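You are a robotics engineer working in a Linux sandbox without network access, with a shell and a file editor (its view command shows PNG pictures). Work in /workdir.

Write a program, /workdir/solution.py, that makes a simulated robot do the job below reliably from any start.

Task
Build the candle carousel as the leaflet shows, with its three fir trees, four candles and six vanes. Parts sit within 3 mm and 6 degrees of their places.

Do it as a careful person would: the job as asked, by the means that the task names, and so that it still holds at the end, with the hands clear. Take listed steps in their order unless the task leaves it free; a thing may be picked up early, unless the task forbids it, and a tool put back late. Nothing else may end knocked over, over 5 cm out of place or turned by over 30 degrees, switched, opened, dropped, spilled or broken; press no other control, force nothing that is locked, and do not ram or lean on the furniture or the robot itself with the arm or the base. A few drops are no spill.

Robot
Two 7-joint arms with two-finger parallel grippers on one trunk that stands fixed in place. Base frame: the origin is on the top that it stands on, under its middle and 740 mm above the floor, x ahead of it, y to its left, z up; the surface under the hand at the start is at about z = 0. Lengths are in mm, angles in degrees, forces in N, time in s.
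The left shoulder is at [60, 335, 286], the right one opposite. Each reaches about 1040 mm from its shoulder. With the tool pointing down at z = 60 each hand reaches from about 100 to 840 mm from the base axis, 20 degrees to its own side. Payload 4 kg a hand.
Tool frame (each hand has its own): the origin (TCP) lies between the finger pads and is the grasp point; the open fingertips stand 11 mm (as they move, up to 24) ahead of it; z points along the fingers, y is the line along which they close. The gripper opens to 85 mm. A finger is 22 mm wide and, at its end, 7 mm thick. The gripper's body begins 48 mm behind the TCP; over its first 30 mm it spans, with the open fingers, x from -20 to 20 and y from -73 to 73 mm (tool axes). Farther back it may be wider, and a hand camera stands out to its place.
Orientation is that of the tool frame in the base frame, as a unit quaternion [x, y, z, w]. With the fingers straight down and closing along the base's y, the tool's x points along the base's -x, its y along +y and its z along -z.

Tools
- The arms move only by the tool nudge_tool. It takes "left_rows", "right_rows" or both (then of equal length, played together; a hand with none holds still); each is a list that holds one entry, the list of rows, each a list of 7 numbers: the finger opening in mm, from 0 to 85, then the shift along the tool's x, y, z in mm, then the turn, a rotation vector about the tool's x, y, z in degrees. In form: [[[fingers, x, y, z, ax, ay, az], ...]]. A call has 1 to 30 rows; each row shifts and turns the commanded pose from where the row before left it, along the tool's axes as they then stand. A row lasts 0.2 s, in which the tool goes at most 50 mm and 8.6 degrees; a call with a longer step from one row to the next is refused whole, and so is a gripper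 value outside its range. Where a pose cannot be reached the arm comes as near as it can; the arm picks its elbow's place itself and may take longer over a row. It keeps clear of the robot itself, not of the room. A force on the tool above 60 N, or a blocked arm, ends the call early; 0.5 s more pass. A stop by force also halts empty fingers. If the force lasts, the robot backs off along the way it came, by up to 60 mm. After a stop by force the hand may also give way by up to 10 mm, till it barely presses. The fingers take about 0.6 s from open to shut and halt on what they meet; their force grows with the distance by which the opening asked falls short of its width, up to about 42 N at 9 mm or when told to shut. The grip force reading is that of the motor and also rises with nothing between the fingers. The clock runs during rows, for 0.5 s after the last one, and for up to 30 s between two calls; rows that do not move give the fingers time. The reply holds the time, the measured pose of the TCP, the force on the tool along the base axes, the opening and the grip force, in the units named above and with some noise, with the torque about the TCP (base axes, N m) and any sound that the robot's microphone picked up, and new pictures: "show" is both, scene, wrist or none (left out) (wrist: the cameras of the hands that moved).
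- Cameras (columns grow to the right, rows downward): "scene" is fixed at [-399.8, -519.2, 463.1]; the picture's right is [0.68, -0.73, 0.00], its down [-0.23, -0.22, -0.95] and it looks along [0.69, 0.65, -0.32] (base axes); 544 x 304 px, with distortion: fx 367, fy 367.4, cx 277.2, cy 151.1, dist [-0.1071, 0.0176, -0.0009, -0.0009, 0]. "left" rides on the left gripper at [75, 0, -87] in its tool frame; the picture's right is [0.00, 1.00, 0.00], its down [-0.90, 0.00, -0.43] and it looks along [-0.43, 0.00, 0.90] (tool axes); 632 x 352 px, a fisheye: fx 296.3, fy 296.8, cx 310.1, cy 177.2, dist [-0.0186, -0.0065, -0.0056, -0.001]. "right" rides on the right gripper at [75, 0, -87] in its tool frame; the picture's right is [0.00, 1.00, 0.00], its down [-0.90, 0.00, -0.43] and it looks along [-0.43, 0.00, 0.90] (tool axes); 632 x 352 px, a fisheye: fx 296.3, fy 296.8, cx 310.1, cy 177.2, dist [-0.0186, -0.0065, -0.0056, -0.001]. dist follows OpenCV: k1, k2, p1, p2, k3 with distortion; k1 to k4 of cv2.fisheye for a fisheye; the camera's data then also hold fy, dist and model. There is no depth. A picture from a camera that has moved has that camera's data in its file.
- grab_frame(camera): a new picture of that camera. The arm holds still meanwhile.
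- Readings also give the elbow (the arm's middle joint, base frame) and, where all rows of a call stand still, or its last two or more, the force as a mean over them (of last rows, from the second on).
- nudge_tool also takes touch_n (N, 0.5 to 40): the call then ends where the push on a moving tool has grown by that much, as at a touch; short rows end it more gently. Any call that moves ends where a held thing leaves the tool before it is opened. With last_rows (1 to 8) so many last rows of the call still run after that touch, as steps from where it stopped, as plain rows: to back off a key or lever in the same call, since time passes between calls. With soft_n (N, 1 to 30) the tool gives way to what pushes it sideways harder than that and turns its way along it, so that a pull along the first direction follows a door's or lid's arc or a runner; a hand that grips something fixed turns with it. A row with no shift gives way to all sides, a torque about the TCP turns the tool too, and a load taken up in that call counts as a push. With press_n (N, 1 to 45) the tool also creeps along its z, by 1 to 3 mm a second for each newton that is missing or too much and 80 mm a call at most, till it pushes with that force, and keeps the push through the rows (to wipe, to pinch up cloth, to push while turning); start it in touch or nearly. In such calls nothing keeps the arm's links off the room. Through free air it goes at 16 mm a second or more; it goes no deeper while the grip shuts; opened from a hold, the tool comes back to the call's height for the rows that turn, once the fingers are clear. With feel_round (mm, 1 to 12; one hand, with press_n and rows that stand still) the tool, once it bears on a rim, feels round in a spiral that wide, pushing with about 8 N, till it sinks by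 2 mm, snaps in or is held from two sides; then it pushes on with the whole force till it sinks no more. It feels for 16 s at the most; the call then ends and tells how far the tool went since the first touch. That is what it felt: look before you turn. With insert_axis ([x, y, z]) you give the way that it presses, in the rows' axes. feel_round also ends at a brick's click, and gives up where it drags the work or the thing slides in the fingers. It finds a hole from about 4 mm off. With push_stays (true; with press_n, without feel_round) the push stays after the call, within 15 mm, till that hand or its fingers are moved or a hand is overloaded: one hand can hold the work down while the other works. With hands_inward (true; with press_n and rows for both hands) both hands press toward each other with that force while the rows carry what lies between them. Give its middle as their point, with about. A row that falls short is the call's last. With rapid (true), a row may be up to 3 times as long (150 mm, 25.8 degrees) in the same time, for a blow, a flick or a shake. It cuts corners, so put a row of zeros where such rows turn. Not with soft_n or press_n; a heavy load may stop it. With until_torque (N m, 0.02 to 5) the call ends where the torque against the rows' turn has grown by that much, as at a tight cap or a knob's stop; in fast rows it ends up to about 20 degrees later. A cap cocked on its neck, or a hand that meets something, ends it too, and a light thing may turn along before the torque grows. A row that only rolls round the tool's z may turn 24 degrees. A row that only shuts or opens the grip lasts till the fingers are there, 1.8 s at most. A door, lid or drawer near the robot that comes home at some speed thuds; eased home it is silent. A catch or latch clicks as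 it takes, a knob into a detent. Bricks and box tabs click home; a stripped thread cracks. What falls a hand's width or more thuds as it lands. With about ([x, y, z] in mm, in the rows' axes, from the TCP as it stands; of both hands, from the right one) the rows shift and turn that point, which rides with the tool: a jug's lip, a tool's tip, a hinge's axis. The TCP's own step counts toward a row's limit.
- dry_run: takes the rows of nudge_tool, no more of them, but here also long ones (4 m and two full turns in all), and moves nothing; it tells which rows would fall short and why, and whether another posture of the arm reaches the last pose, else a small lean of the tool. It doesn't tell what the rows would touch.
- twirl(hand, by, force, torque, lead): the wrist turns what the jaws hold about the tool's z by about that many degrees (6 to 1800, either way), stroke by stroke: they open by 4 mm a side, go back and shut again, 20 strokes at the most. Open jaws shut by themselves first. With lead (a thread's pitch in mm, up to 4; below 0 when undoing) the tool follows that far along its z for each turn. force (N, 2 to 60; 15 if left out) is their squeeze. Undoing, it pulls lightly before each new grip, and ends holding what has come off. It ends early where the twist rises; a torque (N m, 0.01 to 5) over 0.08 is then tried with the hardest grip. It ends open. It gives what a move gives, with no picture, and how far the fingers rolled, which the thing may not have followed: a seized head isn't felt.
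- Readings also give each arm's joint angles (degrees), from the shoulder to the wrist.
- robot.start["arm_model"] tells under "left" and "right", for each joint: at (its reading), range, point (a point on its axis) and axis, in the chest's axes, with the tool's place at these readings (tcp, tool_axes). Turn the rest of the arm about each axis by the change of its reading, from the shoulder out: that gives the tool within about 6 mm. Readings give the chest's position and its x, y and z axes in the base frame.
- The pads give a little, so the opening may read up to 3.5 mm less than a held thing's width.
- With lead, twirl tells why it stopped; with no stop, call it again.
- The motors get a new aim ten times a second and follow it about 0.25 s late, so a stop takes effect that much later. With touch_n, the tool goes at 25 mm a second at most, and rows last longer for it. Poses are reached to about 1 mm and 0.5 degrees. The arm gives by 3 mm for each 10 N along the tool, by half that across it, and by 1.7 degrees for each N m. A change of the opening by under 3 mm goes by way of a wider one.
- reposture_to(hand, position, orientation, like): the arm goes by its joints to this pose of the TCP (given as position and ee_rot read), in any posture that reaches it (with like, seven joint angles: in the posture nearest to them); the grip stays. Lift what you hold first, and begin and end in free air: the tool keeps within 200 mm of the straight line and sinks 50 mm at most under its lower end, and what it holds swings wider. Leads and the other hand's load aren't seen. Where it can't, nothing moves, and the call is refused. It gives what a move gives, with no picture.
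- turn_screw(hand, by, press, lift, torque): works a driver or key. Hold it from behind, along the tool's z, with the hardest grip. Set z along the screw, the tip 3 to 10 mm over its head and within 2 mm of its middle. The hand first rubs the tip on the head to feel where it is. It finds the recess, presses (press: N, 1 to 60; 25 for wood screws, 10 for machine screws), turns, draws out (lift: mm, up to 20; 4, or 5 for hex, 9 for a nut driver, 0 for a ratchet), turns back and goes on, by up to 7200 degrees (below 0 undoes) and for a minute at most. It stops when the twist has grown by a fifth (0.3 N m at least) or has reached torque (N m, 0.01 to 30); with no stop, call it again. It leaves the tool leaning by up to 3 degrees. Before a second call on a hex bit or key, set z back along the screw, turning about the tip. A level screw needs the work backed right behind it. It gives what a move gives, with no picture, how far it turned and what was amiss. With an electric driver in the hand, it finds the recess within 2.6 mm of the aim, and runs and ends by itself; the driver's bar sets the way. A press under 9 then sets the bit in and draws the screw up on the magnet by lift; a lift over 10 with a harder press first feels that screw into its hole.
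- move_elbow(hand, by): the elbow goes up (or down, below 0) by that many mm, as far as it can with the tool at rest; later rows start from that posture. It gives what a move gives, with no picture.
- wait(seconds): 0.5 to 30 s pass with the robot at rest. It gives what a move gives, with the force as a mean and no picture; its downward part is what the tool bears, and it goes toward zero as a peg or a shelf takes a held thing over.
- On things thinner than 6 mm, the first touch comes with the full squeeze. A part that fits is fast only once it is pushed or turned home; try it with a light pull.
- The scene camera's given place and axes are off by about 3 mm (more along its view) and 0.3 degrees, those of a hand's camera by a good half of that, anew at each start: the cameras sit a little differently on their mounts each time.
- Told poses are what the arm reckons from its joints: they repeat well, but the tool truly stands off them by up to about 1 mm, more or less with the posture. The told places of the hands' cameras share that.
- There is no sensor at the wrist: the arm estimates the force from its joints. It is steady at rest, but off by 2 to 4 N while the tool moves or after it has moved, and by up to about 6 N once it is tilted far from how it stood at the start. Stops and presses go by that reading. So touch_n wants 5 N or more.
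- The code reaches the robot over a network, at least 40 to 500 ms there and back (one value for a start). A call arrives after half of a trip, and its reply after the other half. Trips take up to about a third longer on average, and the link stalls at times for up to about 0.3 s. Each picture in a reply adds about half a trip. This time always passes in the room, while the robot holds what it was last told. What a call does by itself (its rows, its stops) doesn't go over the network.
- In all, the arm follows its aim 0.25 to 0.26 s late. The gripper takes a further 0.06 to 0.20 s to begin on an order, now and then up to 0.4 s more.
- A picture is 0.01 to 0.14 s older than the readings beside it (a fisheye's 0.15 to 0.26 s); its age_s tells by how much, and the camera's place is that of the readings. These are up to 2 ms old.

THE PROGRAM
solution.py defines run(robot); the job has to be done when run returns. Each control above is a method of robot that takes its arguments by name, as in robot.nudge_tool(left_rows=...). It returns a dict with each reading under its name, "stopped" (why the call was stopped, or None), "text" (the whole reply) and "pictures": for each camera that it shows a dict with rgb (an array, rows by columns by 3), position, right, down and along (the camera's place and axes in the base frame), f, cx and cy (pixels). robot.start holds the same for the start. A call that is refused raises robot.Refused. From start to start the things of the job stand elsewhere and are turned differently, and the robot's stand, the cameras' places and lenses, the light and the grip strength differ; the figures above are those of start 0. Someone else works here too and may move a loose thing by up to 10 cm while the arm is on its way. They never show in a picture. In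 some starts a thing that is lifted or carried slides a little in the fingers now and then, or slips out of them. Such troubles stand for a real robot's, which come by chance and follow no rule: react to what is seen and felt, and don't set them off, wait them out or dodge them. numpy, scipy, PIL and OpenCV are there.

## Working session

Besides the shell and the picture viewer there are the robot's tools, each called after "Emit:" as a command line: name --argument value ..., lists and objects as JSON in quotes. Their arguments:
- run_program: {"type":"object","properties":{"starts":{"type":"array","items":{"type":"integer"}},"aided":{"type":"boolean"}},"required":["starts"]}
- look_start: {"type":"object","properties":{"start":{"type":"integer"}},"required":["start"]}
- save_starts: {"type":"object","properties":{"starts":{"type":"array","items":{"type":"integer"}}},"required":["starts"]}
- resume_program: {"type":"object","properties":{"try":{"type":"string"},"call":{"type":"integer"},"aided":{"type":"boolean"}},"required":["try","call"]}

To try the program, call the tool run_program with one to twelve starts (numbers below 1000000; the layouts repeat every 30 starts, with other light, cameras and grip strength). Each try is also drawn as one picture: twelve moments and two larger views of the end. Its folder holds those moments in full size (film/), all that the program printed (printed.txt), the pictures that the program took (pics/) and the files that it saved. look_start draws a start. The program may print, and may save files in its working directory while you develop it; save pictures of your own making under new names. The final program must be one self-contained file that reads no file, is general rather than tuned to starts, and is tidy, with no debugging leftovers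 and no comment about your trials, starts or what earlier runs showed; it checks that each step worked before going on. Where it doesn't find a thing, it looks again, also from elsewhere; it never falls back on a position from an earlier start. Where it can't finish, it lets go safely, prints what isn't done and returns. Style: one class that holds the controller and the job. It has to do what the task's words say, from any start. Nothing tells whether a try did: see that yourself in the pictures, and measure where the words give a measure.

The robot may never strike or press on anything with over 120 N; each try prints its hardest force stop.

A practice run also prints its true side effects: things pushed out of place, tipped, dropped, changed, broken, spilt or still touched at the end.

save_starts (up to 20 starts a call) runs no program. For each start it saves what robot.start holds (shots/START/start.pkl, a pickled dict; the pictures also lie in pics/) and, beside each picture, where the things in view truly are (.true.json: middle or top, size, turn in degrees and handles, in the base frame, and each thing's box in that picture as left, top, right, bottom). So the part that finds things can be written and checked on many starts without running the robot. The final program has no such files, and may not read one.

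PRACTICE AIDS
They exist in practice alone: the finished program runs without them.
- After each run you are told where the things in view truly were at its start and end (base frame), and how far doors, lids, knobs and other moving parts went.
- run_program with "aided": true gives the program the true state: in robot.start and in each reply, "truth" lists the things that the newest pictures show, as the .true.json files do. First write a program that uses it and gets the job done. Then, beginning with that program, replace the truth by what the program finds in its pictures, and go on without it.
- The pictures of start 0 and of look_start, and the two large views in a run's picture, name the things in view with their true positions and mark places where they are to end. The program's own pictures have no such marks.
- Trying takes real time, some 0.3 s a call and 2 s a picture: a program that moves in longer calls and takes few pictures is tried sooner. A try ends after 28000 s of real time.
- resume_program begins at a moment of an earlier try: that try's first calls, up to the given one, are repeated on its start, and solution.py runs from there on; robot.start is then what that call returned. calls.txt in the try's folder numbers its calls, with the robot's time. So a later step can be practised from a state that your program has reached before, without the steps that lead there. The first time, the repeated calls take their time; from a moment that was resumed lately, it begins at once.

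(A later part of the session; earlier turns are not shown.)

Emit:
run_program --starts '[199,200,202,204,206,208,218,219,222,231,239,220]'

```text
start 199: the program ran to its end; ended at 1220 s after 663 calls; force stops 0; side effects: none; picture: runs/025_start199/film.png
truly, at the start (base frame, mm): carousel base middle [363.0, 268.0, 112.0], turned -90.0 degrees; carousel turntable middle [469.0, 20.0, 17.0], turned -90.0 degrees; wooden fir tree middle [67.0, 79.0, 35.0], turned 158.0 degrees; wooden fir tree middle [383.0, -160.0, 35.0], turned 131.0 degrees; wooden fir tree middle [452.0, -101.0, 35.0], turned 128.0 degrees; brass candle socket middle [344.0, 102.0, 15.0], turned 14.0 degrees; small red candle middle [305.0, 38.0, 47.0], turned -101.0 degrees; brass candle socket middle [620.0, -121.0, 15.0], turned 54.0 degrees; small red candle middle [296.0, -11.0, 47.0], turned -101.0 degrees; brass candle socket middle [462.0, -213.0, 15.0], turned -77.0 degrees; small red candle middle [286.0, -60.0, 47.0], turned -101.0 degrees; brass candle socket middle [70.0, 183.0, 15.0], turned 172.0 degrees; small red candle middle [277.0, -109.0, 47.0], turned -101.0 degrees; turned column middle [495.0, 556.0, 55.0], turned -43.0 degrees; fan hub middle [495.0, 445.0, 21.0], turned -90.0 degrees; fan vane middle [109.0, 531.0, 11.0], turned -156.0 degrees
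truly, at the end (base frame, mm): carousel base middle [363.0, 269.0, 112.0], turned -90.0 degrees; carousel turntable middle [362.0, 269.0, 49.0], turned -65.0 degrees; wooden fir tree middle [381.0, 229.0, 71.0], turned 32.0 degrees; wooden fir tree middle [387.0, 304.0, 71.0], turned 156.0 degrees; wooden fir tree middle [319.0, 273.0, 71.0], turned -57.0 degrees; small red candle middle [428.0, 202.0, 63.0], turned -41.0 degrees; brass candle socket middle [297.0, 334.0, 31.0], turned 54.0 degrees; small red candle middle [429.0, 333.0, 63.0], turned 19.0 degrees; brass candle socket middle [297.0, 203.0, 31.0], turned 44.0 degrees; small red candle middle [297.0, 203.0, 63.0], turned -101.0 degrees; brass candle socket middle [428.0, 203.0, 31.0], turned -157.0 degrees; small red candle middle [297.0, 333.0, 63.0], turned -101.0 degrees; turned column middle [363.0, 269.0, 121.0], turned -115.0 degrees; fan hub middle [363.0, 269.0, 197.0], turned -89.0 degrees; fan vane middle [295.0, 307.0, 198.0], turned 151.0 degrees; fan vane middle [364.0, 191.0, 198.0], turned -89.0 degrees

start 200: the program ran to its end; ended at 1258 s after 656 calls; force stops 0; side effects: none; picture: runs/025_start200/film.png
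truly, at the start (base frame, mm): carousel base middle [402.0, 358.0, 112.0], turned -83.0 degrees; carousel turntable middle [429.0, 145.0, 17.0], turned 87.0 degrees; wooden fir tree middle [332.0, 72.0, 35.0], turned -175.0 degrees; wooden fir tree middle [556.0, 48.0, 35.0], turned -126.0 degrees; wooden fir tree middle [263.0, -95.0, 35.0], turned 101.0 degrees; brass candle socket middle [429.0, 30.0, 15.0], turned 147.0 degrees; small red candle middle [256.0, 177.0, 47.0], turned -91.0 degrees; brass candle socket middle [163.0, -19.0, 15.0], turned 63.0 degrees; small red candle middle [255.0, 127.0, 47.0], turned -91.0 degrees; brass candle socket middle [154.0, 60.0, 15.0], turned -94.0 degrees; small red candle middle [254.0, 77.0, 47.0], turned -91.0 degrees; brass candle socket middle [506.0, -81.0, 15.0], turned 179.0 degrees; small red candle middle [253.0, 27.0, 47.0], turned -91.0 degrees; turned column middle [525.0, 728.0, 55.0], turned 113.0 degrees; fan hub middle [614.0, 702.0, 21.0], turned -21.0 degrees; fan vane middle [150.0, 472.0, 11.0], turned 14.0 degrees
truly, at the end (base frame, mm): carousel base middle [402.0, 358.0, 112.0], turned -83.0 degrees; carousel turntable middle [402.0, 357.0, 49.0], turned 122.0 degrees; wooden fir tree middle [446.0, 359.0, 71.0], turned -172.0 degrees; wooden fir tree middle [382.0, 319.0, 71.0], turned 25.0 degrees; wooden fir tree middle [379.0, 394.0, 71.0], turned -136.0 degrees; brass candle socket middle [346.0, 285.0, 31.0], turned 57.0 degrees; small red candle middle [459.0, 431.0, 63.0], turned -84.0 degrees; brass candle socket middle [460.0, 431.0, 31.0], turned -142.0 degrees; small red candle middle [475.0, 302.0, 63.0], turned -84.0 degrees; brass candle socket middle [475.0, 302.0,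 31.0], turned -30.0 degrees; small red candle middle [330.0, 414.0, 63.0], turned -24.0 degrees; brass candle socket middle [330.0, 414.0, 31.0], turned 92.0 degrees; small red candle middle [346.0, 285.0, 63.0], turned -113.0 degrees; turned column middle [403.0, 358.0, 121.0], turned 60.0 degrees; fan hub middle [403.0, 358.0, 197.0], turned -59.0 degrees; fan vane middle [443.0, 291.0, 198.0], turned -59.0 degrees

start 202: the program ran to its end; ended at 3648 s after 1603 calls; force stops 0; side effects: none; picture: runs/025_start202/film.png
truly, at the start (base frame, mm): carousel base middle [323.0, 176.0, 112.0], turned -5.0 degrees; carousel turntable middle [400.0, -33.0, 17.0], turned -96.0 degrees; wooden fir tree middle [65.0, -159.0, 35.0], turned -69.0 degrees; wooden fir tree middle [283.0, -237.0, 35.0], turned 53.0 degrees; wooden fir tree middle [540.0, -171.0, 35.0], turned 69.0 degrees; brass candle socket middle [145.0, 194.0, 15.0], turned 167.0 degrees; small red candle middle [232.0, 9.0, 47.0], turned -91.0 degrees; brass candle socket middle [412.0, -201.0, 15.0], turned -20.0 degrees; small red candle middle [231.0, -41.0, 47.0], turned -91.0 degrees; brass candle socket middle [492.0, -263.0, 15.0], turned 141.0 degrees; small red candle middle [230.0, -91.0, 47.0], turned -91.0 degrees; brass candle socket middle [149.0, 267.0, 15.0], turned 26.0 degrees; small red candle middle [229.0, -141.0, 47.0], turned -91.0 degrees; turned column middle [480.0, 478.0, 55.0], turned -13.0 degrees; fan hub middle [344.0, 620.0, 21.0], turned -142.0 degrees; fan vane middle [215.0, 581.0, 29.0], turned 92.0 degrees
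truly, at the end (base frame, mm): carousel base middle [333.0, 157.0, 112.0], turned 4.0 degrees; carousel turntable middle [333.0, 157.0, 49.0], turned -87.0 degrees; wooden fir tree middle [370.0, 180.0, 71.0], turned -66.0 degrees; wooden fir tree middle [335.0, 113.0, 71.0], turned -94.0 degrees; wooden fir tree middle [295.0, 176.0, 71.0], turned -48.0 degrees; brass candle socket middle [402.0, 97.0, 31.0], turned -156.0 degrees; small red candle middle [402.0, 97.0, 63.0], turned -55.0 degrees; small red candle middle [272.0, 88.0, 63.0], turned -86.0 degrees; brass candle socket middle [272.0, 88.0, 31.0], turned -50.0 degrees; turned column middle [334.0, 157.0, 121.0], turned -9.0 degrees; fan hub middle [333.0, 157.0, 197.0], turned 92.0 degrees; fan vane middle [444.0, 132.0, 26.0], turned 178.0 degrees; fan vane middle [337.0, 79.0, 198.0], turned -88.0 degrees

start 204: the program ran to its end; ended at 1423 s after 702 calls; force stops 0; side effects: none; picture: runs/025_start204/film.png
truly, at the start (base frame, mm): carousel base middle [390.0, -66.0, 112.0], turned -83.0 degrees; carousel turntable middle [460.0, -278.0, 17.0], turned -89.0 degrees; wooden fir tree middle [303.0, -492.0, 35.0], turned 53.0 degrees; wooden fir tree middle [561.0, -423.0, 35.0], turned -134.0 degrees; wooden fir tree middle [74.0, -233.0, 35.0], turned 74.0 degrees; brass candle socket middle [306.0, 105.0, 15.0], turned -67.0 degrees; small red candle middle [257.0, -267.0, 47.0], turned -90.0 degrees; brass candle socket middle [358.0, -344.0, 15.0], turned -32.0 degrees; small red candle middle [257.0, -317.0, 47.0], turned -90.0 degrees; brass candle socket middle [479.0, -395.0, 15.0], turned -172.0 degrees; small red candle middle [257.0, -367.0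, 47.0], turned -90.0 degrees; brass candle socket middle [220.0, -166.0, 15.0], turned 56.0 degrees; small red candle middle [258.0, -417.0, 47.0], turned -90.0 degrees; turned column middle [102.0, 215.0, 55.0], turned -57.0 degrees; fan hub middle [185.0, 93.0, 21.0], turned -173.0 degrees; fan vane middle [200.0, 258.0, 11.0], turned 132.0 degrees
truly, at the end (base frame, mm): carousel base middle [389.0, -66.0, 112.0], turned -84.0 degrees; carousel turntable middle [390.0, -66.0, 49.0], turned -53.0 degrees; wooden fir tree middle [406.0, -26.0, 71.0], turned -179.0 degrees; wooden fir tree middle [347.0, -72.0, 71.0], turned 22.0 degrees; brass candle socket middle [462.0, -124.0, 31.0], turned -151.0 degrees; brass candle socket middle [318.0, -9.0, 31.0], turned 95.0 degrees; brass candle socket middle [332.0, -137.0, 31.0], turned -16.0 degrees; brass candle socket middle [447.0, 7.0, 31.0], turned 122.0 degrees; turned column middle [389.0, -66.0, 121.0], turned 71.0 degrees; fan hub middle [389.0, -66.0, 197.0], turned 126.0 degrees; fan vane middle [358.0, -137.0, 198.0], turned -114.0 degrees; fan vane middle [343.0, -3.0, 198.0], turned 126.0 degrees; fan vane middle [435.0, -129.0, 198.0], turned -54.0 degrees; fan vane middle [466.0, -58.0, 198.0], turned 6.0 degrees; fan vane middle [420.0, 5.0, 198.0], turned 66.0 degrees; fan vane middle [312.0, -74.0, 198.0], turned -174.0 degrees

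start 206: the program ran to its end; ended at 2038 s after 1079 calls; force stops 0; side effects: none; picture: runs/025_start206/film.png
truly, at the start (base frame, mm): carousel base middle [361.0, 547.0, 112.0], turned -88.0 degrees; carousel turntable middle [448.0, 339.0, 17.0], turned 100.0 degrees; wooden fir tree middle [190.0, 288.0, 35.0], turned -10.0 degrees; wooden fir tree middle [492.0, 208.0, 35.0], turned 97.0 degrees; wooden fir tree middle [499.0, 115.0, 35.0], turned 25.0 degrees; brass candle socket middle [144.0, 478.0, 15.0], turned 3.0 degrees; small red candle middle [310.0, 379.0, 47.0], turned -84.0 degrees; brass candle socket middle [174.0, 412.0, 15.0], turned -60.0 degrees; small red candle middle [316.0, 329.0, 47.0], turned -84.0 degrees; brass candle socket middle [584.0, 240.0, 15.0], turned -107.0 degrees; small red candle middle [321.0, 279.0, 47.0], turned -84.0 degrees; brass candle socket middle [394.0, 147.0, 15.0], turned -51.0 degrees; small red candle middle [327.0, 229.0, 47.0], turned -84.0 degrees; turned column middle [500.0, 858.0, 55.0], turned 133.0 degrees; fan hub middle [634.0, 869.0, 21.0], turned 44.0 degrees; fan vane middle [146.0, 979.0, 11.0], turned 170.0 degrees
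truly, at the end (base frame, mm): carousel base middle [361.0, 547.0, 112.0], turned -88.0 degrees; carousel turntable middle [361.0, 547.0, 49.0], turned 154.0 degrees; wooden fir tree middle [396.0, 571.0, 71.0], turned 58.0 degrees; wooden fir tree middle [322.0, 566.0, 71.0], turned -143.0 degrees; wooden fir tree middle [363.0, 505.0, 71.0], turned -119.0 degrees; brass candle socket middle [423.0, 614.0, 31.0], turned 4.0 degrees; small red candle middle [293.0, 609.0, 63.0], turned -81.0 degrees; brass candle socket middle [293.0, 609.0, 31.0], turned 32.0 degrees; small red candle middle [429.0, 484.0, 63.0], turned -51.0 degrees; brass candle socket middle [429.0, 484.0, 31.0], turned -33.0 degrees; small red candle middle [422.0, 613.0, 63.0], turned -81.0 degrees; brass candle socket middle [298.0, 478.0, 31.0], turned -86.0 degrees; small red candle middle [298.0, 478.0, 63.0], turned -81.0 degrees; turned column middle [442.0, 250.0, 15.0], turned 46.0 degrees; fan hub middle [634.0, 869.0, 21.0], turned 44.0 degrees; fan vane middle [146.0, 979.0, 11.0], turned 170.0 degrees

start 208: the program ran to its end; ended at 1507 s after 736 calls; force stops 0; side effects: none; picture: runs/025_start208/film.png
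truly, at the start (base frame, mm): carousel base middle [357.0, -14.0, 112.0], turned -90.0 degrees; carousel turntable middle [412.0, -245.0, 17.0], turned -89.0 degrees; wooden fir tree middle [558.0, -254.0, 35.0], turned 61.0 degrees; wooden fir tree middle [591.0, -431.0, 35.0], turned -131.0 degrees; wooden fir tree middle [81.0, -220.0, 35.0], turned -142.0 degrees; brass candle socket middle [159.0, -41.0, 15.0], turned 138.0 degrees; small red candle middle [219.0, -237.0, 47.0], turned -67.0 degrees; brass candle socket middle [405.0, -436.0, 15.0], turned -8.0 degrees; small red candle middle [239.0, -283.0, 47.0], turned -67.0 degrees; brass candle socket middle [503.0, -344.0, 15.0], turned -86.0 degrees; small red candle middle [259.0, -329.0, 47.0], turned -67.0 degrees; brass candle socket middle [211.0, -167.0, 15.0], turned 92.0 degrees; small red candle middle [278.0, -375.0, 47.0], turned -67.0 degrees; turned column middle [380.0, 379.0, 55.0], turned -174.0 degrees; fan hub middle [601.0, 278.0, 21.0], turned 175.0 degrees; fan vane middle [266.0, 399.0, 11.0], turned 164.0 degrees
truly, at the end (base frame, mm): carousel base middle [357.0, -14.0, 112.0], turned -90.0 degrees; carousel turntable middle [357.0, -14.0, 49.0], turned -30.0 degrees; wooden fir tree middle [356.0, 29.0, 71.0], turned -119.0 degrees; wooden fir tree middle [320.0, -36.0, 71.0], turned -40.0 degrees; wooden fir tree middle [395.0, -35.0, 71.0], turned 127.0 degrees; brass candle socket middle [292.0, 51.0, 31.0], turned 83.0 degrees; small red candle middle [423.0, 51.0, 63.0], turned -7.0 degrees; brass candle socket middle [292.0, -80.0, 31.0], turned -38.0 degrees; small red candle middle [423.0, -80.0, 63.0], turned -126.0 degrees; brass candle socket middle [423.0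, -80.0, 31.0], turned -115.0 degrees; small red candle middle [292.0, -80.0, 63.0], turned -67.0 degrees; brass candle socket middle [423.0, 50.0, 31.0], turned -172.0 degrees; small red candle middle [291.0, 51.0, 63.0], turned 114.0 degrees; turned column middle [357.0, -14.0, 121.0], turned 124.0 degrees; fan hub middle [357.0, -14.0, 197.0], turned 88.0 degrees; fan vane middle [360.0, 63.0, 198.0], turned 88.0 degrees

start 218: the program ran to its end; ended at 1658 s after 737 calls; force stops 0; side effects: none; picture: runs/025_start218/film.png
truly, at the start (base frame, mm): carousel base middle [376.0, -47.0, 112.0], turned -97.0 degrees; carousel turntable middle [427.0, -307.0, 17.0], turned 86.0 degrees; wooden fir tree middle [362.0, -488.0, 35.0], turned 41.0 degrees; wooden fir tree middle [617.0, -385.0, 35.0], turned 49.0 degrees; wooden fir tree middle [629.0, -452.0, 35.0], turned -171.0 degrees; brass candle socket middle [178.0, -175.0, 15.0], turned -73.0 degrees; small red candle middle [267.0, -270.0, 47.0], turned -85.0 degrees; brass candle socket middle [584.0, -323.0, 15.0], turned 126.0 degrees; small red candle middle [271.0, -320.0, 47.0], turned -85.0 degrees; brass candle socket middle [223.0, -487.0, 15.0], turned 118.0 degrees; small red candle middle [275.0, -370.0, 47.0], turned -85.0 degrees; brass candle socket middle [445.0, -424.0, 15.0], turned 72.0 degrees; small red candle middle [279.0, -419.0, 47.0], turned -85.0 degrees; turned column middle [659.0, 280.0, 55.0], turned 47.0 degrees; fan hub middle [494.0, 190.0, 21.0], turned -97.0 degrees; fan vane middle [172.0, 280.0, 11.0], turned -135.0 degrees
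truly, at the end (base frame, mm): carousel base middle [376.0, -47.0, 112.0], turned -97.0 degrees; carousel turntable middle [376.0, -47.0, 49.0], turned 143.0 degrees; wooden fir tree middle [416.0, -30.0, 71.0], turned 32.0 degrees; wooden fir tree middle [370.0, -90.0, 71.0], turned 38.0 degrees; wooden fir tree middle [341.0, -20.0, 71.0], turned 121.0 degrees; brass candle socket middle [450.0, 10.0, 31.0], turned 10.0 degrees; small red candle middle [433.0, -120.0, 63.0], turned -154.0 degrees; brass candle socket middle [304.0, -103.0, 31.0], turned -90.0 degrees; small red candle middle [304.0, -103.0, 63.0], turned -92.0 degrees; small red candle middle [450.0, 10.0, 63.0], turned -92.0 degrees; brass candle socket middle [320.0, 27.0, 31.0], turned -144.0 degrees; small red candle middle [320.0, 27.0, 63.0], turned 57.0 degrees; fan hub middle [377.0, -47.0, 197.0], turned -97.0 degrees; fan vane middle [386.0, 30.0, 198.0], turned 83.0 degrees; fan vane middle [367.0, -124.0, 198.0], turned -97.0 degrees; fan vane middle [439.0, -93.0, 198.0], turned -37.0 degrees

start 219: the program ran to its end; ended at 1422 s after 634 calls; force stops 0; side effects: none; picture: runs/025_start219/film.png
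truly, at the start (base frame, mm): carousel base middle [279.0, 105.0, 112.0], turned 88.0 degrees; carousel turntable middle [469.0, -130.0, 17.0], turned -90.0 degrees; wooden fir tree middle [457.0, 81.0, 35.0], turned 176.0 degrees; wooden fir tree middle [356.0, -372.0, 35.0], turned 4.0 degrees; wooden fir tree middle [237.0, -95.0, 35.0], turned -2.0 degrees; brass candle socket middle [441.0, 211.0, 15.0], turned 90.0 degrees; small red candle middle [311.0, -58.0, 47.0], turned -97.0 degrees; brass candle socket middle [368.0, -112.0, 15.0], turned 85.0 degrees; small red candle middle [305.0, -107.0, 47.0], turned -97.0 degrees; brass candle socket middle [410.0, -306.0, 15.0], turned -35.0 degrees; small red candle middle [299.0, -157.0, 47.0], turned -97.0 degrees; brass candle socket middle [606.0, -192.0, 15.0], turned -90.0 degrees; small red candle middle [294.0, -207.0, 47.0], turned -97.0 degrees; turned column middle [596.0, 447.0, 55.0], turned 28.0 degrees; fan hub middle [474.0, 379.0, 21.0], turned -9.0 degrees; fan vane middle [231.0, 450.0, 11.0], turned 180.0 degrees
truly, at the end (base frame, mm): carousel base middle [280.0, 106.0, 112.0], turned 88.0 degrees; carousel turntable middle [281.0, 106.0, 49.0], turned -127.0 degrees; wooden fir tree middle [255.0, 72.0, 71.0], turned 19.0 degrees; wooden fir tree middle [263.0, 146.0, 71.0], turned 58.0 degrees; wooden fir tree middle [324.0, 101.0, 71.0], turned -9.0 degrees; small red candle middle [344.0, 40.0, 63.0], turned -98.0 degrees; brass candle socket middle [344.0, 39.0, 31.0], turned 21.0 degrees; small red candle middle [213.0, 42.0, 63.0], turned -8.0 degrees; brass candle socket middle [213.0, 43.0, 31.0], turned -157.0 degrees; small red candle middle [348.0, 168.0, 63.0],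 turned -68.0 degrees; brass candle socket middle [218.0, 174.0, 31.0], turned -61.0 degrees; small red candle middle [218.0, 173.0, 63.0], turned -68.0 degrees; turned column middle [280.0, 106.0, 121.0], turned -63.0 degrees; fan hub middle [280.0, 106.0, 197.0], turned -91.0 degrees; fan vane middle [347.0, 66.0, 198.0], turned -31.0 degrees; fan vane middle [282.0, 183.0, 198.0], turned 89.0 degrees

start 222: the program ran to its end; ended at 1294 s after 674 calls; force stops 0; side effects: none; picture: runs/025_start222/film.png
truly, at the start (base frame, mm): carousel base middle [398.0, -50.0, 112.0], turned -97.0 degrees; carousel turntable middle [469.0, -280.0, 17.0], turned -90.0 degrees; wooden fir tree middle [606.0, -309.0, 35.0], turned -17.0 degrees; wooden fir tree middle [243.0, -350.0, 35.0], turned -166.0 degrees; wooden fir tree middle [589.0, -424.0, 35.0], turned -127.0 degrees; brass candle socket middle [129.0, -168.0, 15.0], turned 76.0 degrees; small red candle middle [355.0, -226.0, 47.0], turned -95.0 degrees; brass candle socket middle [430.0, -511.0, 15.0], turned 139.0 degrees; small red candle middle [351.0, -276.0, 47.0], turned -95.0 degrees; brass candle socket middle [476.0, -443.0, 15.0], turned 7.0 degrees; small red candle middle [346.0, -326.0, 47.0], turned -95.0 degrees; brass candle socket middle [489.0, -391.0, 15.0], turned -61.0 degrees; small red candle middle [341.0, -376.0, 47.0], turned -95.0 degrees; turned column middle [705.0, 247.0, 55.0], turned -130.0 degrees; fan hub middle [495.0, 161.0, 21.0], turned -91.0 degrees; fan vane middle [151.0, 242.0, 11.0], turned -13.0 degrees
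truly, at the end (base frame, mm): carousel base middle [397.0, -50.0, 112.0], turned -97.0 degrees; carousel turntable middle [397.0, -49.0, 49.0], turned -90.0 degrees; wooden fir tree middle [397.0, -93.0, 71.0], turned -46.0 degrees; wooden fir tree middle [435.0, -28.0, 71.0], turned -106.0 degrees; wooden fir tree middle [359.0, -27.0, 71.0], turned 173.0 degrees; brass candle socket middle [470.0, 7.0, 31.0], turned 128.0 degrees; small red candle middle [454.0, -122.0, 63.0], turned -72.0 degrees; brass candle socket middle [325.0, -107.0, 31.0], turned 102.0 degrees; small red candle middle [324.0, -107.0, 63.0], turned -102.0 degrees; brass candle socket middle [454.0, -122.0, 31.0], turned -89.0 degrees; small red candle middle [470.0, 7.0, 63.0], turned -72.0 degrees; brass candle socket middle [340.0, 22.0, 31.0], turned -6.0 degrees; small red candle middle [340.0, 22.0, 63.0], turned -42.0 degrees; turned column middle [397.0, -49.0, 121.0], turned 150.0 degrees; fan hub middle [397.0, -49.0, 197.0], turned -157.0 degrees; fan vane middle [469.0, -19.0, 198.0], turned 23.0 degrees

start 231: the program ran to its end; ended at 1447 s after 699 calls; force stops 0; side effects: none; picture: runs/025_start231/film.png
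truly, at the start (base frame, mm): carousel base middle [348.0, 81.0, 112.0], turned -81.0 degrees; carousel turntable middle [397.0, -150.0, 17.0], turned -91.0 degrees; wooden fir tree middle [540.0, -193.0, 35.0], turned -103.0 degrees; wooden fir tree middle [276.0, -111.0, 35.0], turned -52.0 degrees; wooden fir tree middle [435.0, -316.0, 35.0], turned 12.0 degrees; brass candle socket middle [287.0, -261.0, 15.0], turned 66.0 degrees; small red candle middle [181.0, -94.0, 47.0], turned -78.0 degrees; brass candle socket middle [102.0, 38.0, 15.0], turned 67.0 degrees; small red candle middle [191.0, -143.0, 47.0], turned -78.0 degrees; brass candle socket middle [314.0, -352.0, 15.0], turned -174.0 degrees; small red candle middle [201.0, -192.0, 47.0], turned -78.0 degrees; brass candle socket middle [497.0, -301.0, 15.0], turned -63.0 degrees; small red candle middle [211.0, -241.0, 47.0], turned -78.0 degrees; turned column middle [148.0, 312.0, 55.0], turned 7.0 degrees; fan hub middle [441.0, 281.0, 21.0], turned -99.0 degrees; fan vane middle [137.0, 443.0, 11.0], turned 16.0 degrees
truly, at the end (base frame, mm): carousel base middle [348.0, 81.0, 112.0], turned -81.0 degrees; carousel turntable middle [348.0, 82.0, 49.0], turned -17.0 degrees; wooden fir tree middle [317.0, 52.0, 71.0], turned -150.0 degrees; wooden fir tree middle [338.0, 124.0, 71.0], turned 147.0 degrees; brass candle socket middle [403.0, 156.0, 31.0], turned 137.0 degrees; small red candle middle [293.0, 8.0, 63.0], turned -70.0 degrees; brass candle socket middle [422.0, 28.0, 31.0], turned 14.0 degrees; small red candle middle [422.0, 28.0, 63.0], turned -70.0 degrees; brass candle socket middle [293.0, 8.0, 31.0], turned -180.0 degrees; small red candle middle [403.0, 156.0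, 63.0], turned -9.0 degrees; brass candle socket middle [274.0, 136.0, 31.0], turned -175.0 degrees; small red candle middle [274.0, 137.0, 63.0], turned -10.0 degrees; turned column middle [348.0, 82.0, 121.0], turned 77.0 degrees; fan hub middle [348.0, 82.0, 197.0], turned -171.0 degrees; fan vane middle [424.0, 93.0, 198.0], turned 9.0 degrees; fan vane middle [376.0, 154.0, 198.0], turned 69.0 degrees

start 239: the program ran to its end; ended at 1788 s after 838 calls; force stops 0; side effects: none; picture: runs/025_start239/film.png
truly, at the start (base frame, mm): carousel base middle [327.0, 88.0, 112.0], turned -92.0 degrees; carousel turntable middle [388.0, -131.0, 17.0], turned -103.0 degrees; wooden fir tree middle [611.0, -187.0, 35.0], turned 71.0 degrees; wooden fir tree middle [391.0, -295.0, 35.0], turned 73.0 degrees; wooden fir tree middle [399.0, -365.0, 35.0], turned -72.0 degrees; brass candle socket middle [268.0, -185.0, 15.0], turned -156.0 degrees; small red candle middle [166.0, -27.0, 47.0], turned -103.0 degrees; brass candle socket middle [283.0, -295.0, 15.0], turned 148.0 degrees; small red candle middle [155.0, -76.0, 47.0], turned -103.0 degrees; brass candle socket middle [481.0, -275.0, 15.0], turned -140.0 degrees; small red candle middle [144.0, -124.0, 47.0], turned -103.0 degrees; brass candle socket middle [33.0, -242.0, 15.0], turned 59.0 degrees; small red candle middle [133.0, -173.0, 47.0], turned -103.0 degrees; turned column middle [442.0, 422.0, 55.0], turned -42.0 degrees; fan hub middle [454.0, 310.0, 21.0], turned -90.0 degrees; fan vane middle [147.0, 481.0, 11.0], turned -138.0 degrees
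truly, at the end (base frame, mm): carousel base middle [327.0, 88.0, 112.0], turned -92.0 degrees; carousel turntable middle [328.0, 88.0, 49.0], turned -121.0 degrees; wooden fir tree middle [307.0, 126.0, 71.0], turned -105.0 degrees; wooden fir tree middle [371.0, 86.0, 71.0], turned 41.0 degrees; wooden fir tree middle [305.0, 51.0, 71.0], turned 74.0 degrees; brass candle socket middle [391.0, 21.0, 31.0], turned -129.0 degrees; small red candle middle [391.0, 21.0, 63.0], turned -134.0 degrees; brass candle socket middle [264.0, 155.0, 31.0], turned -63.0 degrees; small red candle middle [261.0, 25.0, 63.0], turned -104.0 degrees; brass candle socket middle [261.0, 24.0, 31.0], turned 38.0 degrees; small red candle middle [395.0, 152.0, 63.0], turned -14.0 degrees; brass candle socket middle [395.0, 151.0, 31.0], turned 59.0 degrees; small red candle middle [264.0, 155.0, 63.0], turned -15.0 degrees; turned column middle [327.0, 88.0, 121.0], turned -106.0 degrees; fan hub middle [327.0, 88.0, 197.0], turned 176.0 degrees; fan vane middle [405.0, 82.0, 198.0], turned -4.0 degrees

start 220: the program ran to its end; ended at 1294 s after 689 calls; force stops 0; side effects: none; picture: runs/025_start220/film.png
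truly, at the start (base frame, mm): carousel base middle [391.0, -46.0, 112.0], turned -84.0 degrees; carousel turntable middle [454.0, -333.0, 17.0], turned -100.0 degrees; wooden fir tree middle [596.0, -368.0, 35.0], turned 99.0 degrees; wooden fir tree middle [328.0, -470.0, 35.0], turned -153.0 degrees; wooden fir tree middle [595.0, -306.0, 35.0], turned 37.0 degrees; brass candle socket middle [224.0, -216.0, 15.0], turned 62.0 degrees; small red candle middle [319.0, -217.0, 47.0], turned -95.0 degrees; brass candle socket middle [681.0, -328.0, 15.0], turned 33.0 degrees; small red candle middle [315.0, -267.0, 47.0], turned -95.0 degrees; brass candle socket middle [641.0, -496.0, 15.0], turned 139.0 degrees; small red candle middle [311.0, -317.0, 47.0], turned -95.0 degrees; brass candle socket middle [421.0, -473.0, 15.0], turned 67.0 degrees; small red candle middle [307.0, -366.0, 47.0], turned -95.0 degrees; turned column middle [513.0, 292.0, 55.0], turned 80.0 degrees; fan hub middle [494.0, 177.0, 21.0], turned -85.0 degrees; fan vane middle [460.0, 302.0, 11.0], turned 74.0 degrees
truly, at the end (base frame, mm): carousel base middle [391.0, -46.0, 112.0], turned -84.0 degrees; carousel turntable middle [391.0, -46.0, 49.0], turned -23.0 degrees; wooden fir tree middle [357.0, -72.0, 71.0], turned 165.0 degrees; wooden fir tree middle [430.0, -62.0, 71.0], turned -177.0 degrees; wooden fir tree middle [386.0, -3.0, 71.0], turned -137.0 degrees; brass candle socket middle [449.0, 26.0, 31.0], turned 125.0 degrees; small red candle middle [319.0, 12.0, 63.0], turned -58.0 degrees; brass candle socket middle [334.0, -118.0, 31.0], turned 43.0 degrees; small red candle middle [463.0, -103.0, 63.0], turned -89.0 degrees; brass candle socket middle [319.0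, 12.0, 31.0], turned 25.0 degrees; small red candle middle [334.0, -117.0, 63.0], turned -88.0 degrees; brass candle socket middle [463.0, -103.0, 31.0], turned 44.0 degrees; small red candle middle [449.0, 26.0, 63.0], turned -88.0 degrees; turned column middle [391.0, -46.0, 121.0], turned -3.0 degrees; fan hub middle [391.0, -47.0, 197.0], turned -83.0 degrees; fan vane middle [329.0, -93.0, 198.0], turned -143.0 degrees
```

```bash
cd /workdir && python3 st.py 025 | grep -v '!!arm' | cut -c1-170
```

```text
== 025_start199
  48 locate turntable 0.80 [-0.8 -0.2 -1.7] [-0.  -0.  -5.3]
  660 !! inspected: least 0.58 candle, highest 0.9 socket vanes [182.3 182. 181.3 182.6 182.1 181.4]
  663 !! The carousel is built.
  END 1220 s sim, 1449 s real, 663 calls | in 20 meet 10 setd 0 ref 0 vane@535:-0.8/24
== 025_start200
  49 locate turntable 0.71 [-0.6 -0.5 -0.4] [-0.   0.  -5.4]
  187 locate socket 0.44 [ 0.  -0.1  1. ] [0. 0. 0.]
  343 locate hub 0.87 [0.1 1.9 0.2] [-0.  -0.  -5.5]
  653 !! inspected: least 0.51 candle, highest 1.2 socket vanes [181.3 180.7 181. 181.7 181. 181.3]
  656 !! The carousel is built.
  END 1258 s sim, 1447 s real, 656 calls | in 20 meet 10 setd 0 ref 0 vane@396:-0.8/9
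== 025_start202
  246 !! Setback: the socket does not go in
  248 grip socket 0.71 [ 3.6 -0.1 -7. ] [ 0.3 11.6 -0.2]
  581 !! Setback: the right hand did not get hold of the vane
  589 !! Setback: the right hand did not get hold of the vane
  630 SEEK got 0.84 [381.7 -96.5 4.4] [140.8 -5.1 -82. ] cpu 11
  654 SEEK got 0.81 [446.1 369.9 4.1] [159.2 -5.1 -82. ] cpu 13
  799 !! SHOVE vane [381.7 -96.5 4.4] [140.8 -5.1 -82. ] True cpu 1
  816 SEEK got 0.88 [ 406.1 -102.3 3.5] [136.9 9.7 -40.4] cpu 13
  833 locate hub 0.40 [-0.1  0.3 -0.6] [-0.  0. -0.]
  839 locate vane 0.06 [0. 0. 0.] [0. 0. 0.]
  839 !! Setback: the vane is not where it should be
  854 locate base 0.23 [ 6.1 -5.7  0.5] [ 0.  -0.   2.7]
  854 locate candle 0.56 [ 1.  -6.6 -0.2] [ 0. -0.  0.]
  854 locate candle 0.41 [ 3.  -4.2  0.2] [-0. -0.  0.]
  854 SEEK got 0.79 [454.8 126. 4.5] [-109.1 -5.1 -82. ] cpu 23
  908 locate vane 0.07 [0. 0. 0.] [0. 0. 0.]
  908 !! Setback: the vane is not where it should be
  929 locate base 0.20 [0. 0. 0.] [0. 0. 0.]
  957 SEEK got 0.35 [488.4 137.7 3.4] [177.5 -12.9 -37. ] cpu 55
  970 locate vane 0.28 [-0.1 -0.4 -1.3] [-0.   0.1 -0.1]
  1000 !! Setback: the base is not to be seen
  1013 locate vane 0.31 [ 0.1 -0.   0. ] [-0.   0.1 -0.1]
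  1043 SEEK got 0.19 [331.9 154.9 44.3] [-177.1 0.3 -178.8] cpu 21
  1056 locate turntable 0.15 [0. 0. 0.] [0. 0. 0.]
  1086 !! Setback: the tree is not to be seen
  1129 !! Setback: the tree is not to be seen
  1146 locate vane 0.37 [0.  0.4 0.7] [ 0. -0.  0.]
  1174 !! Setback: the tree is not to be seen
  1187 locate vane 0.28 [-0.1 -0.4 -0.7] [-0.  0. -0.]
  1217 SEEK got 0.27 [ -17. -415.2 37.9] [-43.4 78.1 171.5] cpu 100
  1260 !! Setback: the vane is not to be seen
  1303 !! Setback: the vane is not to be seen
  1316 locate vane 0.30 [ 0.1  0.1 -0.1] [ 0.  -0.1  0.1]
  1346 !! Setback: the vane is not to be seen
  1362 locate vane 0.33 [0.  0.4 1.1] [-0.  0. -0.]
  1403 locate vane 0.35 [-0.  -0.4 -0.7] [-0.  0. -0.]
  1446 locate vane 0.29 [ 0.  -0.2 -0.8] [-0.  0. -0.]
  1476 !! Setback: the column is not to be seen
  1488 locate vane 0.39 [-0.1  0.3  1.2] [ 0. -0.  0.]
  1518 SEEK got 0.27 [394.3 223.2 18.7] [ 0.1 -2.6 -2.3] cpu 8
  1530 locate vane 0.39 [-0.2 -0.2  0.1] [-0.  0. -0.]
  1530 locate socket 0.30 [ 0.  -0.2 -0.2] [-0.  0. -0.]
  1560 SEEK got 0.31 [393.1 224.8 8.3] [ 0. 0. -0.] cpu 4
  1571 locate socket 0.31 [-129.8   -8.3    0.5] [ 0. -0.  0.]
  1571 locate candle 0.23 [-129.7   -8.4   -0.3] [ 0. -0.  0.]
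  1601 SEEK got 0.27 [269.3 88.2 17.8] [0.1 4.3 3. ] cpu 7
  1603 !! Not done: 1 x turntable, 3 x tree, 4 x socket, 4 x candle, 1 x column, 1 x hub, 6 x vane not in place.
  END 3648 s sim, 3661 s real, 1603 calls | in 21 meet 14 setd 0 ref 0 vane@836:-2.6/3
== 025_start204
  1 !! Setback: the left hand did not get to its goal:
  215 locate socket 0.32 [ 0.5 -0.3  0.3] [-0. -0.  0.]
  249 grip candle 0.84 [ 5.2  0.8 -4.7] [-0.8  0.7 -0. ]
  524 grip vane 0.95 [-2.5 -0.5 -2.6] [ 0.4  0.4 -0.4]
  645 grip vane 0.80 [-2.7 -0.6 -3.7] [0.6 1.3 0.1]
  700 !! inspected: least 0.45 candle, highest 1.4 socket vanes [181.7 179.8 180.4 180.4 181.4 179.9]
  702 !! The carousel is built.
  END 1422 s sim, 1649 s real, 702 calls | in 20 meet 11 setd 0 ref 0 candle@257:5.8/8
== 025_start206
 found candle 0.34 [329.2 229.5 7.7] [0. 0. 0.]
  68 !! Setback: the candle rack is not to be seen
  79 SEEK got 0.48 [123.7 632. 4.3] [140. -5.1 -82. ] cpu 20
  218 !! Setback: the left hand did not get hold of the socket
  235 SEEK got 0.47 [425.7 81.5 -0.2] [ 0. -0. -0.] cpu 8
  242 locate socket 0.43 [-2.9  0.5  0.1] [ 0. -0.  0.]
  387 SEEK got 0.85 [497.9 848.6 15.3] [-100.1 90. 0. ] cpu 9
  401 locate base 0.06 [0. 0. 0.] [0. 0. 0.]
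  401 !! Setback: the base is not where it should be
  424 !! Setback: the base is not to be seen
  433 SEEK got 0.50 [360.6 548.1 49.8] [ 32.3 4.4 175.8] cpu 22
  442 SEEK got 0.77 [326.1 586.1 -0.9] [-0. -0. 0.] cpu 3
  444 SEEK got 0.52 [404.4 620.3 20.3] [ 79.1 79. -180. ] cpu 1
  454 SEEK got 0.50 [363. 503.5 38.8] [-0. -0.6 -0.2] cpu 2
  463 SEEK got 0.38 [294.9 628.9 -1.7] [-0.2 -3.1 15.6] cpu 4
  472 SEEK got 0.74 [297.5 673.2 6.3] [-94.6 65. 0. ] cpu 5
  490 SEEK got 0.38 [297.1 484.2 17.4] [ 0.6 1.3 10. ] cpu 8
  499 SEEK got 0.61 [455.3 671. 6.3] [-120.2 65. 0. ] cpu 4
  501 SEEK got 0.56 [420.2 640.6 30.1] [179.2 0. 180. ] cpu 2
  503 SEEK got 0.78 [286.9 486.9 0. ] [0. 0. 0.] cpu 2
  515 SEEK got 0.33 [433.8 490.8 18.6] [-1.6 -9.3 12.1] cpu 5
  517 SEEK got 0.70 [436.3 491.2 8. ] [0. 0. 0.] cpu 3
  518 LAYDOWN
  540 SEEK got 0.83 [483.1 210.9 15.5] [135.5 90. 0. ] cpu 8
  551 locate turntable 0.37 [ 3.1  0.3 -0.7] [ 0.8 -0.7 10.1]
  551 locate tree 0.06 [0. 0. 0.] [0. 0. 0.]
  551 locate tree 0.08 [0. 0. 0.] [0. 0. 0.]
  551 locate socket 0.16 [0. 0. 0.] [0. 0. 0.]
  551 locate candle 0.02 [0. 0. 0.] [0. 0. 0.]
  551 locate socket 0.33 [ -3.3 130.3   1.1] [-0. -0.  0.]
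  551 locate candle 0.06 [0. 0. 0.] [0. 0. 0.]
  551 locate socket 0.02 [0. 0. 0.] [0. 0. 0.]
  551 locate candle 0.20 [  7.3 122.4   0.2] [ 0. -0.  0.]
  551 locate socket 0.35 [ 3.6 -2.2  0.6] [ -2.3  -3.  -13.8]
  551 locate candle 0.32 [-5.3 -6.7  0.1] [ 0. -0.  0.]
  573 !! Setback: the base is not to be seen
  584 locate turntable 0.41 [-0.   0.1 -0.6] [ 1.1 -1.  13.7]
  584 locate candle 0.27 [0.3 1.  0.1] [ 0.  0. -0.]
  584 locate socket 0.42 [ 1.2 -1.9  0.3] [ -3.4  -4.3 -20.1]
  584 locate candle 0.39 [ 0.4 -0.2  0.4] [ 0. -0. -0.]
  606 SEEK got 0.23 [421. 558.5 20.4] [-37.1 79. 180. ] cpu 6
  617 locate socket 0.44 [ 0.3 -0.4  0.5] [ 0.  0. -0.]
  617 locate candle 0.26 [-0.1 -0.9  0.1] [-0. -0.  0.]
  617 locate socket 0.44 [ 0.  -3.2  0.4] [ -3.1  -4.  -18.7]
  639 SEEK got 0.24 [339.1 596.2 46. ] [ 56.6 77. 176.8] cpu 4
  651 locate turntable 0.48 [0.9 0.1 0.4] [ 2.  -1.9 25.9]
  651 locate candle 0.25 [0.3 0.3 0. ] [0. 0. 0.]
  674 SEEK got 0.35 [304.1 478.9 16.7] [-0.2 -8.4 -0.3] cpu 10
  684 locate turntable 0.56 [-0.5 -0.4  0.3] [ 1.3 -1.2 17.1]
  684 locate socket 0.35 [ 0.  -0.3  0.1] [-0.  0.  0.]
  684 locate candle 0.28 [-0.2 -0.  -0. ] [-0.  0. -0.]
  684 SEEK got 0.62 [300.2 478.1 22.3] [-0. -0.8 0.2] cpu 3
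  694 locate turntable 0.41 [-0.5 -0.5  0.3] [ 1.3 -1.3 17.3]
  694 SEEK got 0.37 [425.3 614.8 24.4] [ 0. -1.1 1.4] cpu 1
  704 locate turntable 0.42 [ 0.4 -0.  -0.1] [ 0.  -0.   0.3]
  704 locate candle 0.24 [-0.6 -0.6  0.3] [ 0. -0. -0.]
  704 locate socket 0.48 [-1.2 -2.6  0.7] [ -4.   -5.2 -24. ]
  704 locate candle 0.28 [-0.1 -1.   0.1] [-0.  0.  0.]
  704 locate candle 0.41 [0.4 0.4 0.1] [-0. -0.  0.]
  704 SEEK got 0.42 [425.8 613.1 21. ] [-0. -2.6 -2.5] cpu 5
  713 locate turntable 0.44 [0.3 0.9 0.1] [-0.7  0.6 -8.6]
  713 locate candle 0.19 [0. 0. 0.] [0. 0. 0.]
  713 locate socket 0.54 [-0.6 -0.7  0.7] [-1.4 -1.8 -8.2]
  713 locate candle 0.31 [-0.4  1.1 -0. ] [ 0. -0.  0.]
  713 locate socket 0.35 [-0.6 -0.1  0.6] [0. 0. 0.]
  713 locate socket 0.42 [-0.1 -0.1 -0.6] [ 0. -0. -0.]
  735 !! Setback: the base is not to be seen
  747 locate socket 0.43 [0.2 0.1 0.3] [-0. -0.  0.]
  747 locate socket 0.41 [ 0.9 -0.1 -0.2] [-0. -0. -0.]
  747 locate socket 0.38 [ 0.3  0.2 -0.7] [-0. -0. -0.]
  747 SEEK got 0.63 [294.5 610. 25.2] [-0. 0. 0.1] cpu 2
  757 locate turntable 0.44 [-0.   0.2 -0. ] [ 0.  -0.   0.6]
  757 locate candle 0.32 [ 0.2 -0.1 -0.1] [-0.  0.  0.]
  757 locate socket 0.34 [-0.9  0.2  0.7] [-0.  0. -0.]
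  790 locate candle 0.31 [ 0.  -0.2 -0. ] [-0.  0.  0.]
  790 locate socket 0.41 [ 0.3 -0.1  0.3] [-0. -0. -0.]
  823 locate turntable 0.44 [ 0.   0.1 -0.1] [ 0.1 -0.1  1.6]
  823 locate candle 0.32 [-0.   0.3  0.2] [ 0. -0.  0.]
  823 locate socket 0.39 [-0.   0.3  0.5] [ 0.  0. -0.]
  823 locate socket 0.44 [ 0.   0.1 -0. ] [ 0.  0. -0.]
  856 locate turntable 0.44 [0.  0.3 0.1] [-0.5  0.5 -6.3]
  856 locate candle 0.32 [0.  0.1 0.1] [-0.  0.  0.]
  856 locate socket 0.37 [-0.2 -0.1  0.2] [0. 0. 0.]
  889 locate candle 0.31 [ 0.  -0.2  0.1] [ 0. -0.  0.]
  889 locate socket 0.37 [0.2 0.2 0.3] [ 0.  0. -0.]
  922 locate candle 0.34 [-0.1 -0.1  0.2] [ 0. -0. -0.]
  922 locate socket 0.41 [-0.  -0.3  0.4] [ 0.  0. -0.]
  955 locate turntable 0.41 [ 0.2  0.3 -0.3] [-0.2  0.2 -2.9]
  955 locate candle 0.34 [0.1 0.2 0.3] [0. 0. 0.]
  955 locate socket 0.36 [0.3 0.2 0.1] [ 0.  0. -0.]
  988 locate turntable 0.43 [-0.1 -0.  -0.1] [-0.3  0.2 -3.3]
  988 locate candle 0.35 [-0.2  0.   0.1] [-0. -0. -0.]
  988 locate socket 0.36 [-0.3  0.   0.5] [-0.  0. -0.]
  1021 locate candle 0.31 [0.2 0.1 0.1] [0. 0. 0.]
  1021 locate socket 0.40 [0.2 0.1 0.2] [ 0.  0. -0.]
  1054 locate turntable 0.46 [-0.   0.1 -0.1] [-0.5  0.4 -6.2]
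  1054 locate candle 0.31 [ 0.1 -0.   0.1] [0. 0. 0.]
  1054 locate socket 0.39 [-0. -0.  0.] [-0.  0. -0.]
  1079 !! Not done: 1 x turntable, 3 x tree, 4 x socket, 4 x candle, 1 x column, 1 x hub, 6 x vane not in place.
  END 2038 s sim, 2048 s real, 1079 calls | in 12 meet 0 setd 0 ref 0 candle@295:-2.8/3 candle@316:-2.8/3 candle@337:-2.7/3 candle@360:-3.0/3
== 025_start208
  211 locate socket 0.32 [-0.4 -0.2  0.3] [0. 0. 0.]
  333 locate hub 0.44 [ 1.3 -0.1 -0.8] [0. 0. 0.]
  734 !! inspected: least 0.56 turntable, highest 0.6 socket vanes [182.4 182.9 183.3 183.1 181.7 183.1]
  736 !! The carousel is built.
  END 1507 s sim, 1764 s real, 736 calls | in 20 meet 12 setd 0 ref 0
== 025_start218
  199 locate socket 0.74 [-71.2  37.5   0.5] [ 0. -0. -0.]
  201 locate socket 0.33 [0.6 0.  0.3] [ 0. -0.  0.]
  735 !! inspected: least 0.50 candle, highest 1.4 turntable vanes [182.7 183.5 180.6 183.5 180.9 181.2]
  737 !! The carousel is built.
  END 1658 s sim, 1817 s real, 737 calls | in 20 meet 12 setd 0 ref 0 vane@527:-1.6/9
== 025_start219
  37 !! Setback: the right hand did not get hold of the turntable
  49 SEEK got 0.83 [447. -49.6 0.5] [28.8 0. -0. ] cpu 32
  632 !! inspected: least 0.47 tree, highest 3.3 tree vanes [182.1 184.1 183.4 184.2 182.3 181.7]
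  634 !! The carousel is built.
  END 1422 s sim, 1525 s real, 634 calls | in 20 meet 7 setd 0 ref 0
== 025_start220
  1 !! Setback: the left hand did not get to its goal:
  2 !! Setback: the left hand did not get to its goal:
  192 locate socket 0.42 [ 0.1 -0.1  0.6] [ 0. -0. -0.]
  603 locate vane 0.35 [ 2.  -0.7 -0.1] [-0.   0.   0.9]
  607 !! Setback: the left hand did not get hold of the vane
  626 SEEK got 0.84 [462.8 249.7 4.6] [ 73.4 -5.1 -82. ] cpu 13
  687 !! inspected: least 0.48 turntable, highest 1.4 tree vanes [181.8 183.4 182. 183.2 182.7 182. ]
  689 !! The carousel is built.
  END 1294 s sim, 1525 s real, 689 calls | in 20 meet 9 setd 0 ref 0
== 025_start222
  38 !! Setback: the right hand did not get hold of the turntable
  50 SEEK got 0.84 [ 464.7 -309.1 1. ] [30.3 -0. 0. ] cpu 30
  70 locate turntable 0.80 [-0.   0.5 -0.1] [0.  0.  6.9]
  232 locate socket 0.39 [-0.2 -0.5  0.5] [0. 0. 0.]
  672 !! inspected: least 0.50 candle, highest 1.3 tree vanes [184.2 183.8 183.6 182.7 183.2 184.3]
  674 !! The carousel is built.
  END 1294 s sim, 1527 s real, 674 calls | in 20 meet 8 setd 0 ref 0
== 025_start231
  50 locate turntable 0.86 [ 1.3  0.9 -1.1] [-0.   0.   5.3]
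  361 grip vane 0.72 [ 2.   0.  -1.9] [0.1 5.4 0.3]
  697 locate tree 0.42 [-0.7  0.4  0.8] [0. 0. 0.]
  697 !! inspected: least 0.42 tree, highest 1.4 tree vanes [183.3 181.7 181.3 182.5 183. 183.2]
  699 !! The carousel is built.
  END 1447 s sim, 1675 s real, 699 calls | in 20 meet 12 setd 0 ref 0 socket@143:0.1/9 candle@294:-2.6/3
== 025_start239
 found socket 0.33 [ 31.6 -243.8 -0.9] [ 0. 0. -0.]
  76 SEEK got 0.32 [327.9 80.6 8.7] [ 1.1 -3.4 -16. ] cpu 14
  130 grip tree 0.86 [1.6 0.1 3.4] [-0.  -2.2  0. ]
  166 SEEK got 0.58 [491. -30.6 20.4] [ -49.4 79. -180. ] cpu 2
  278 !! SHOVE socket [327.9 80.6 8.7] [ 1.1 -3.4 -16. ] False cpu 20
  278 !! Setback: no hand can get at the socket
  328 SEEK got 0.28 [ 282.6 -296. -0.4] [-0. -0. 0.] cpu 9
  512 SEEK got 0.91 [ 517.4 -243. 5.3] [ 90.2 -5.1 -82. ] cpu 14
  567 locate vane 0.37 [ 0.6  1.1 -1.8] [-0.   0.   0.9]
  836 !! inspected: least 0.47 socket, highest 0.9 vane vanes [181.8 182.5 181.4 182.5 183.3 182.2]
  838 !! The carousel is built.
  END 1788 s sim, 1949 s real, 838 calls | in 20 meet 10 setd 0 ref 0 vane@564:-0.8/33
```

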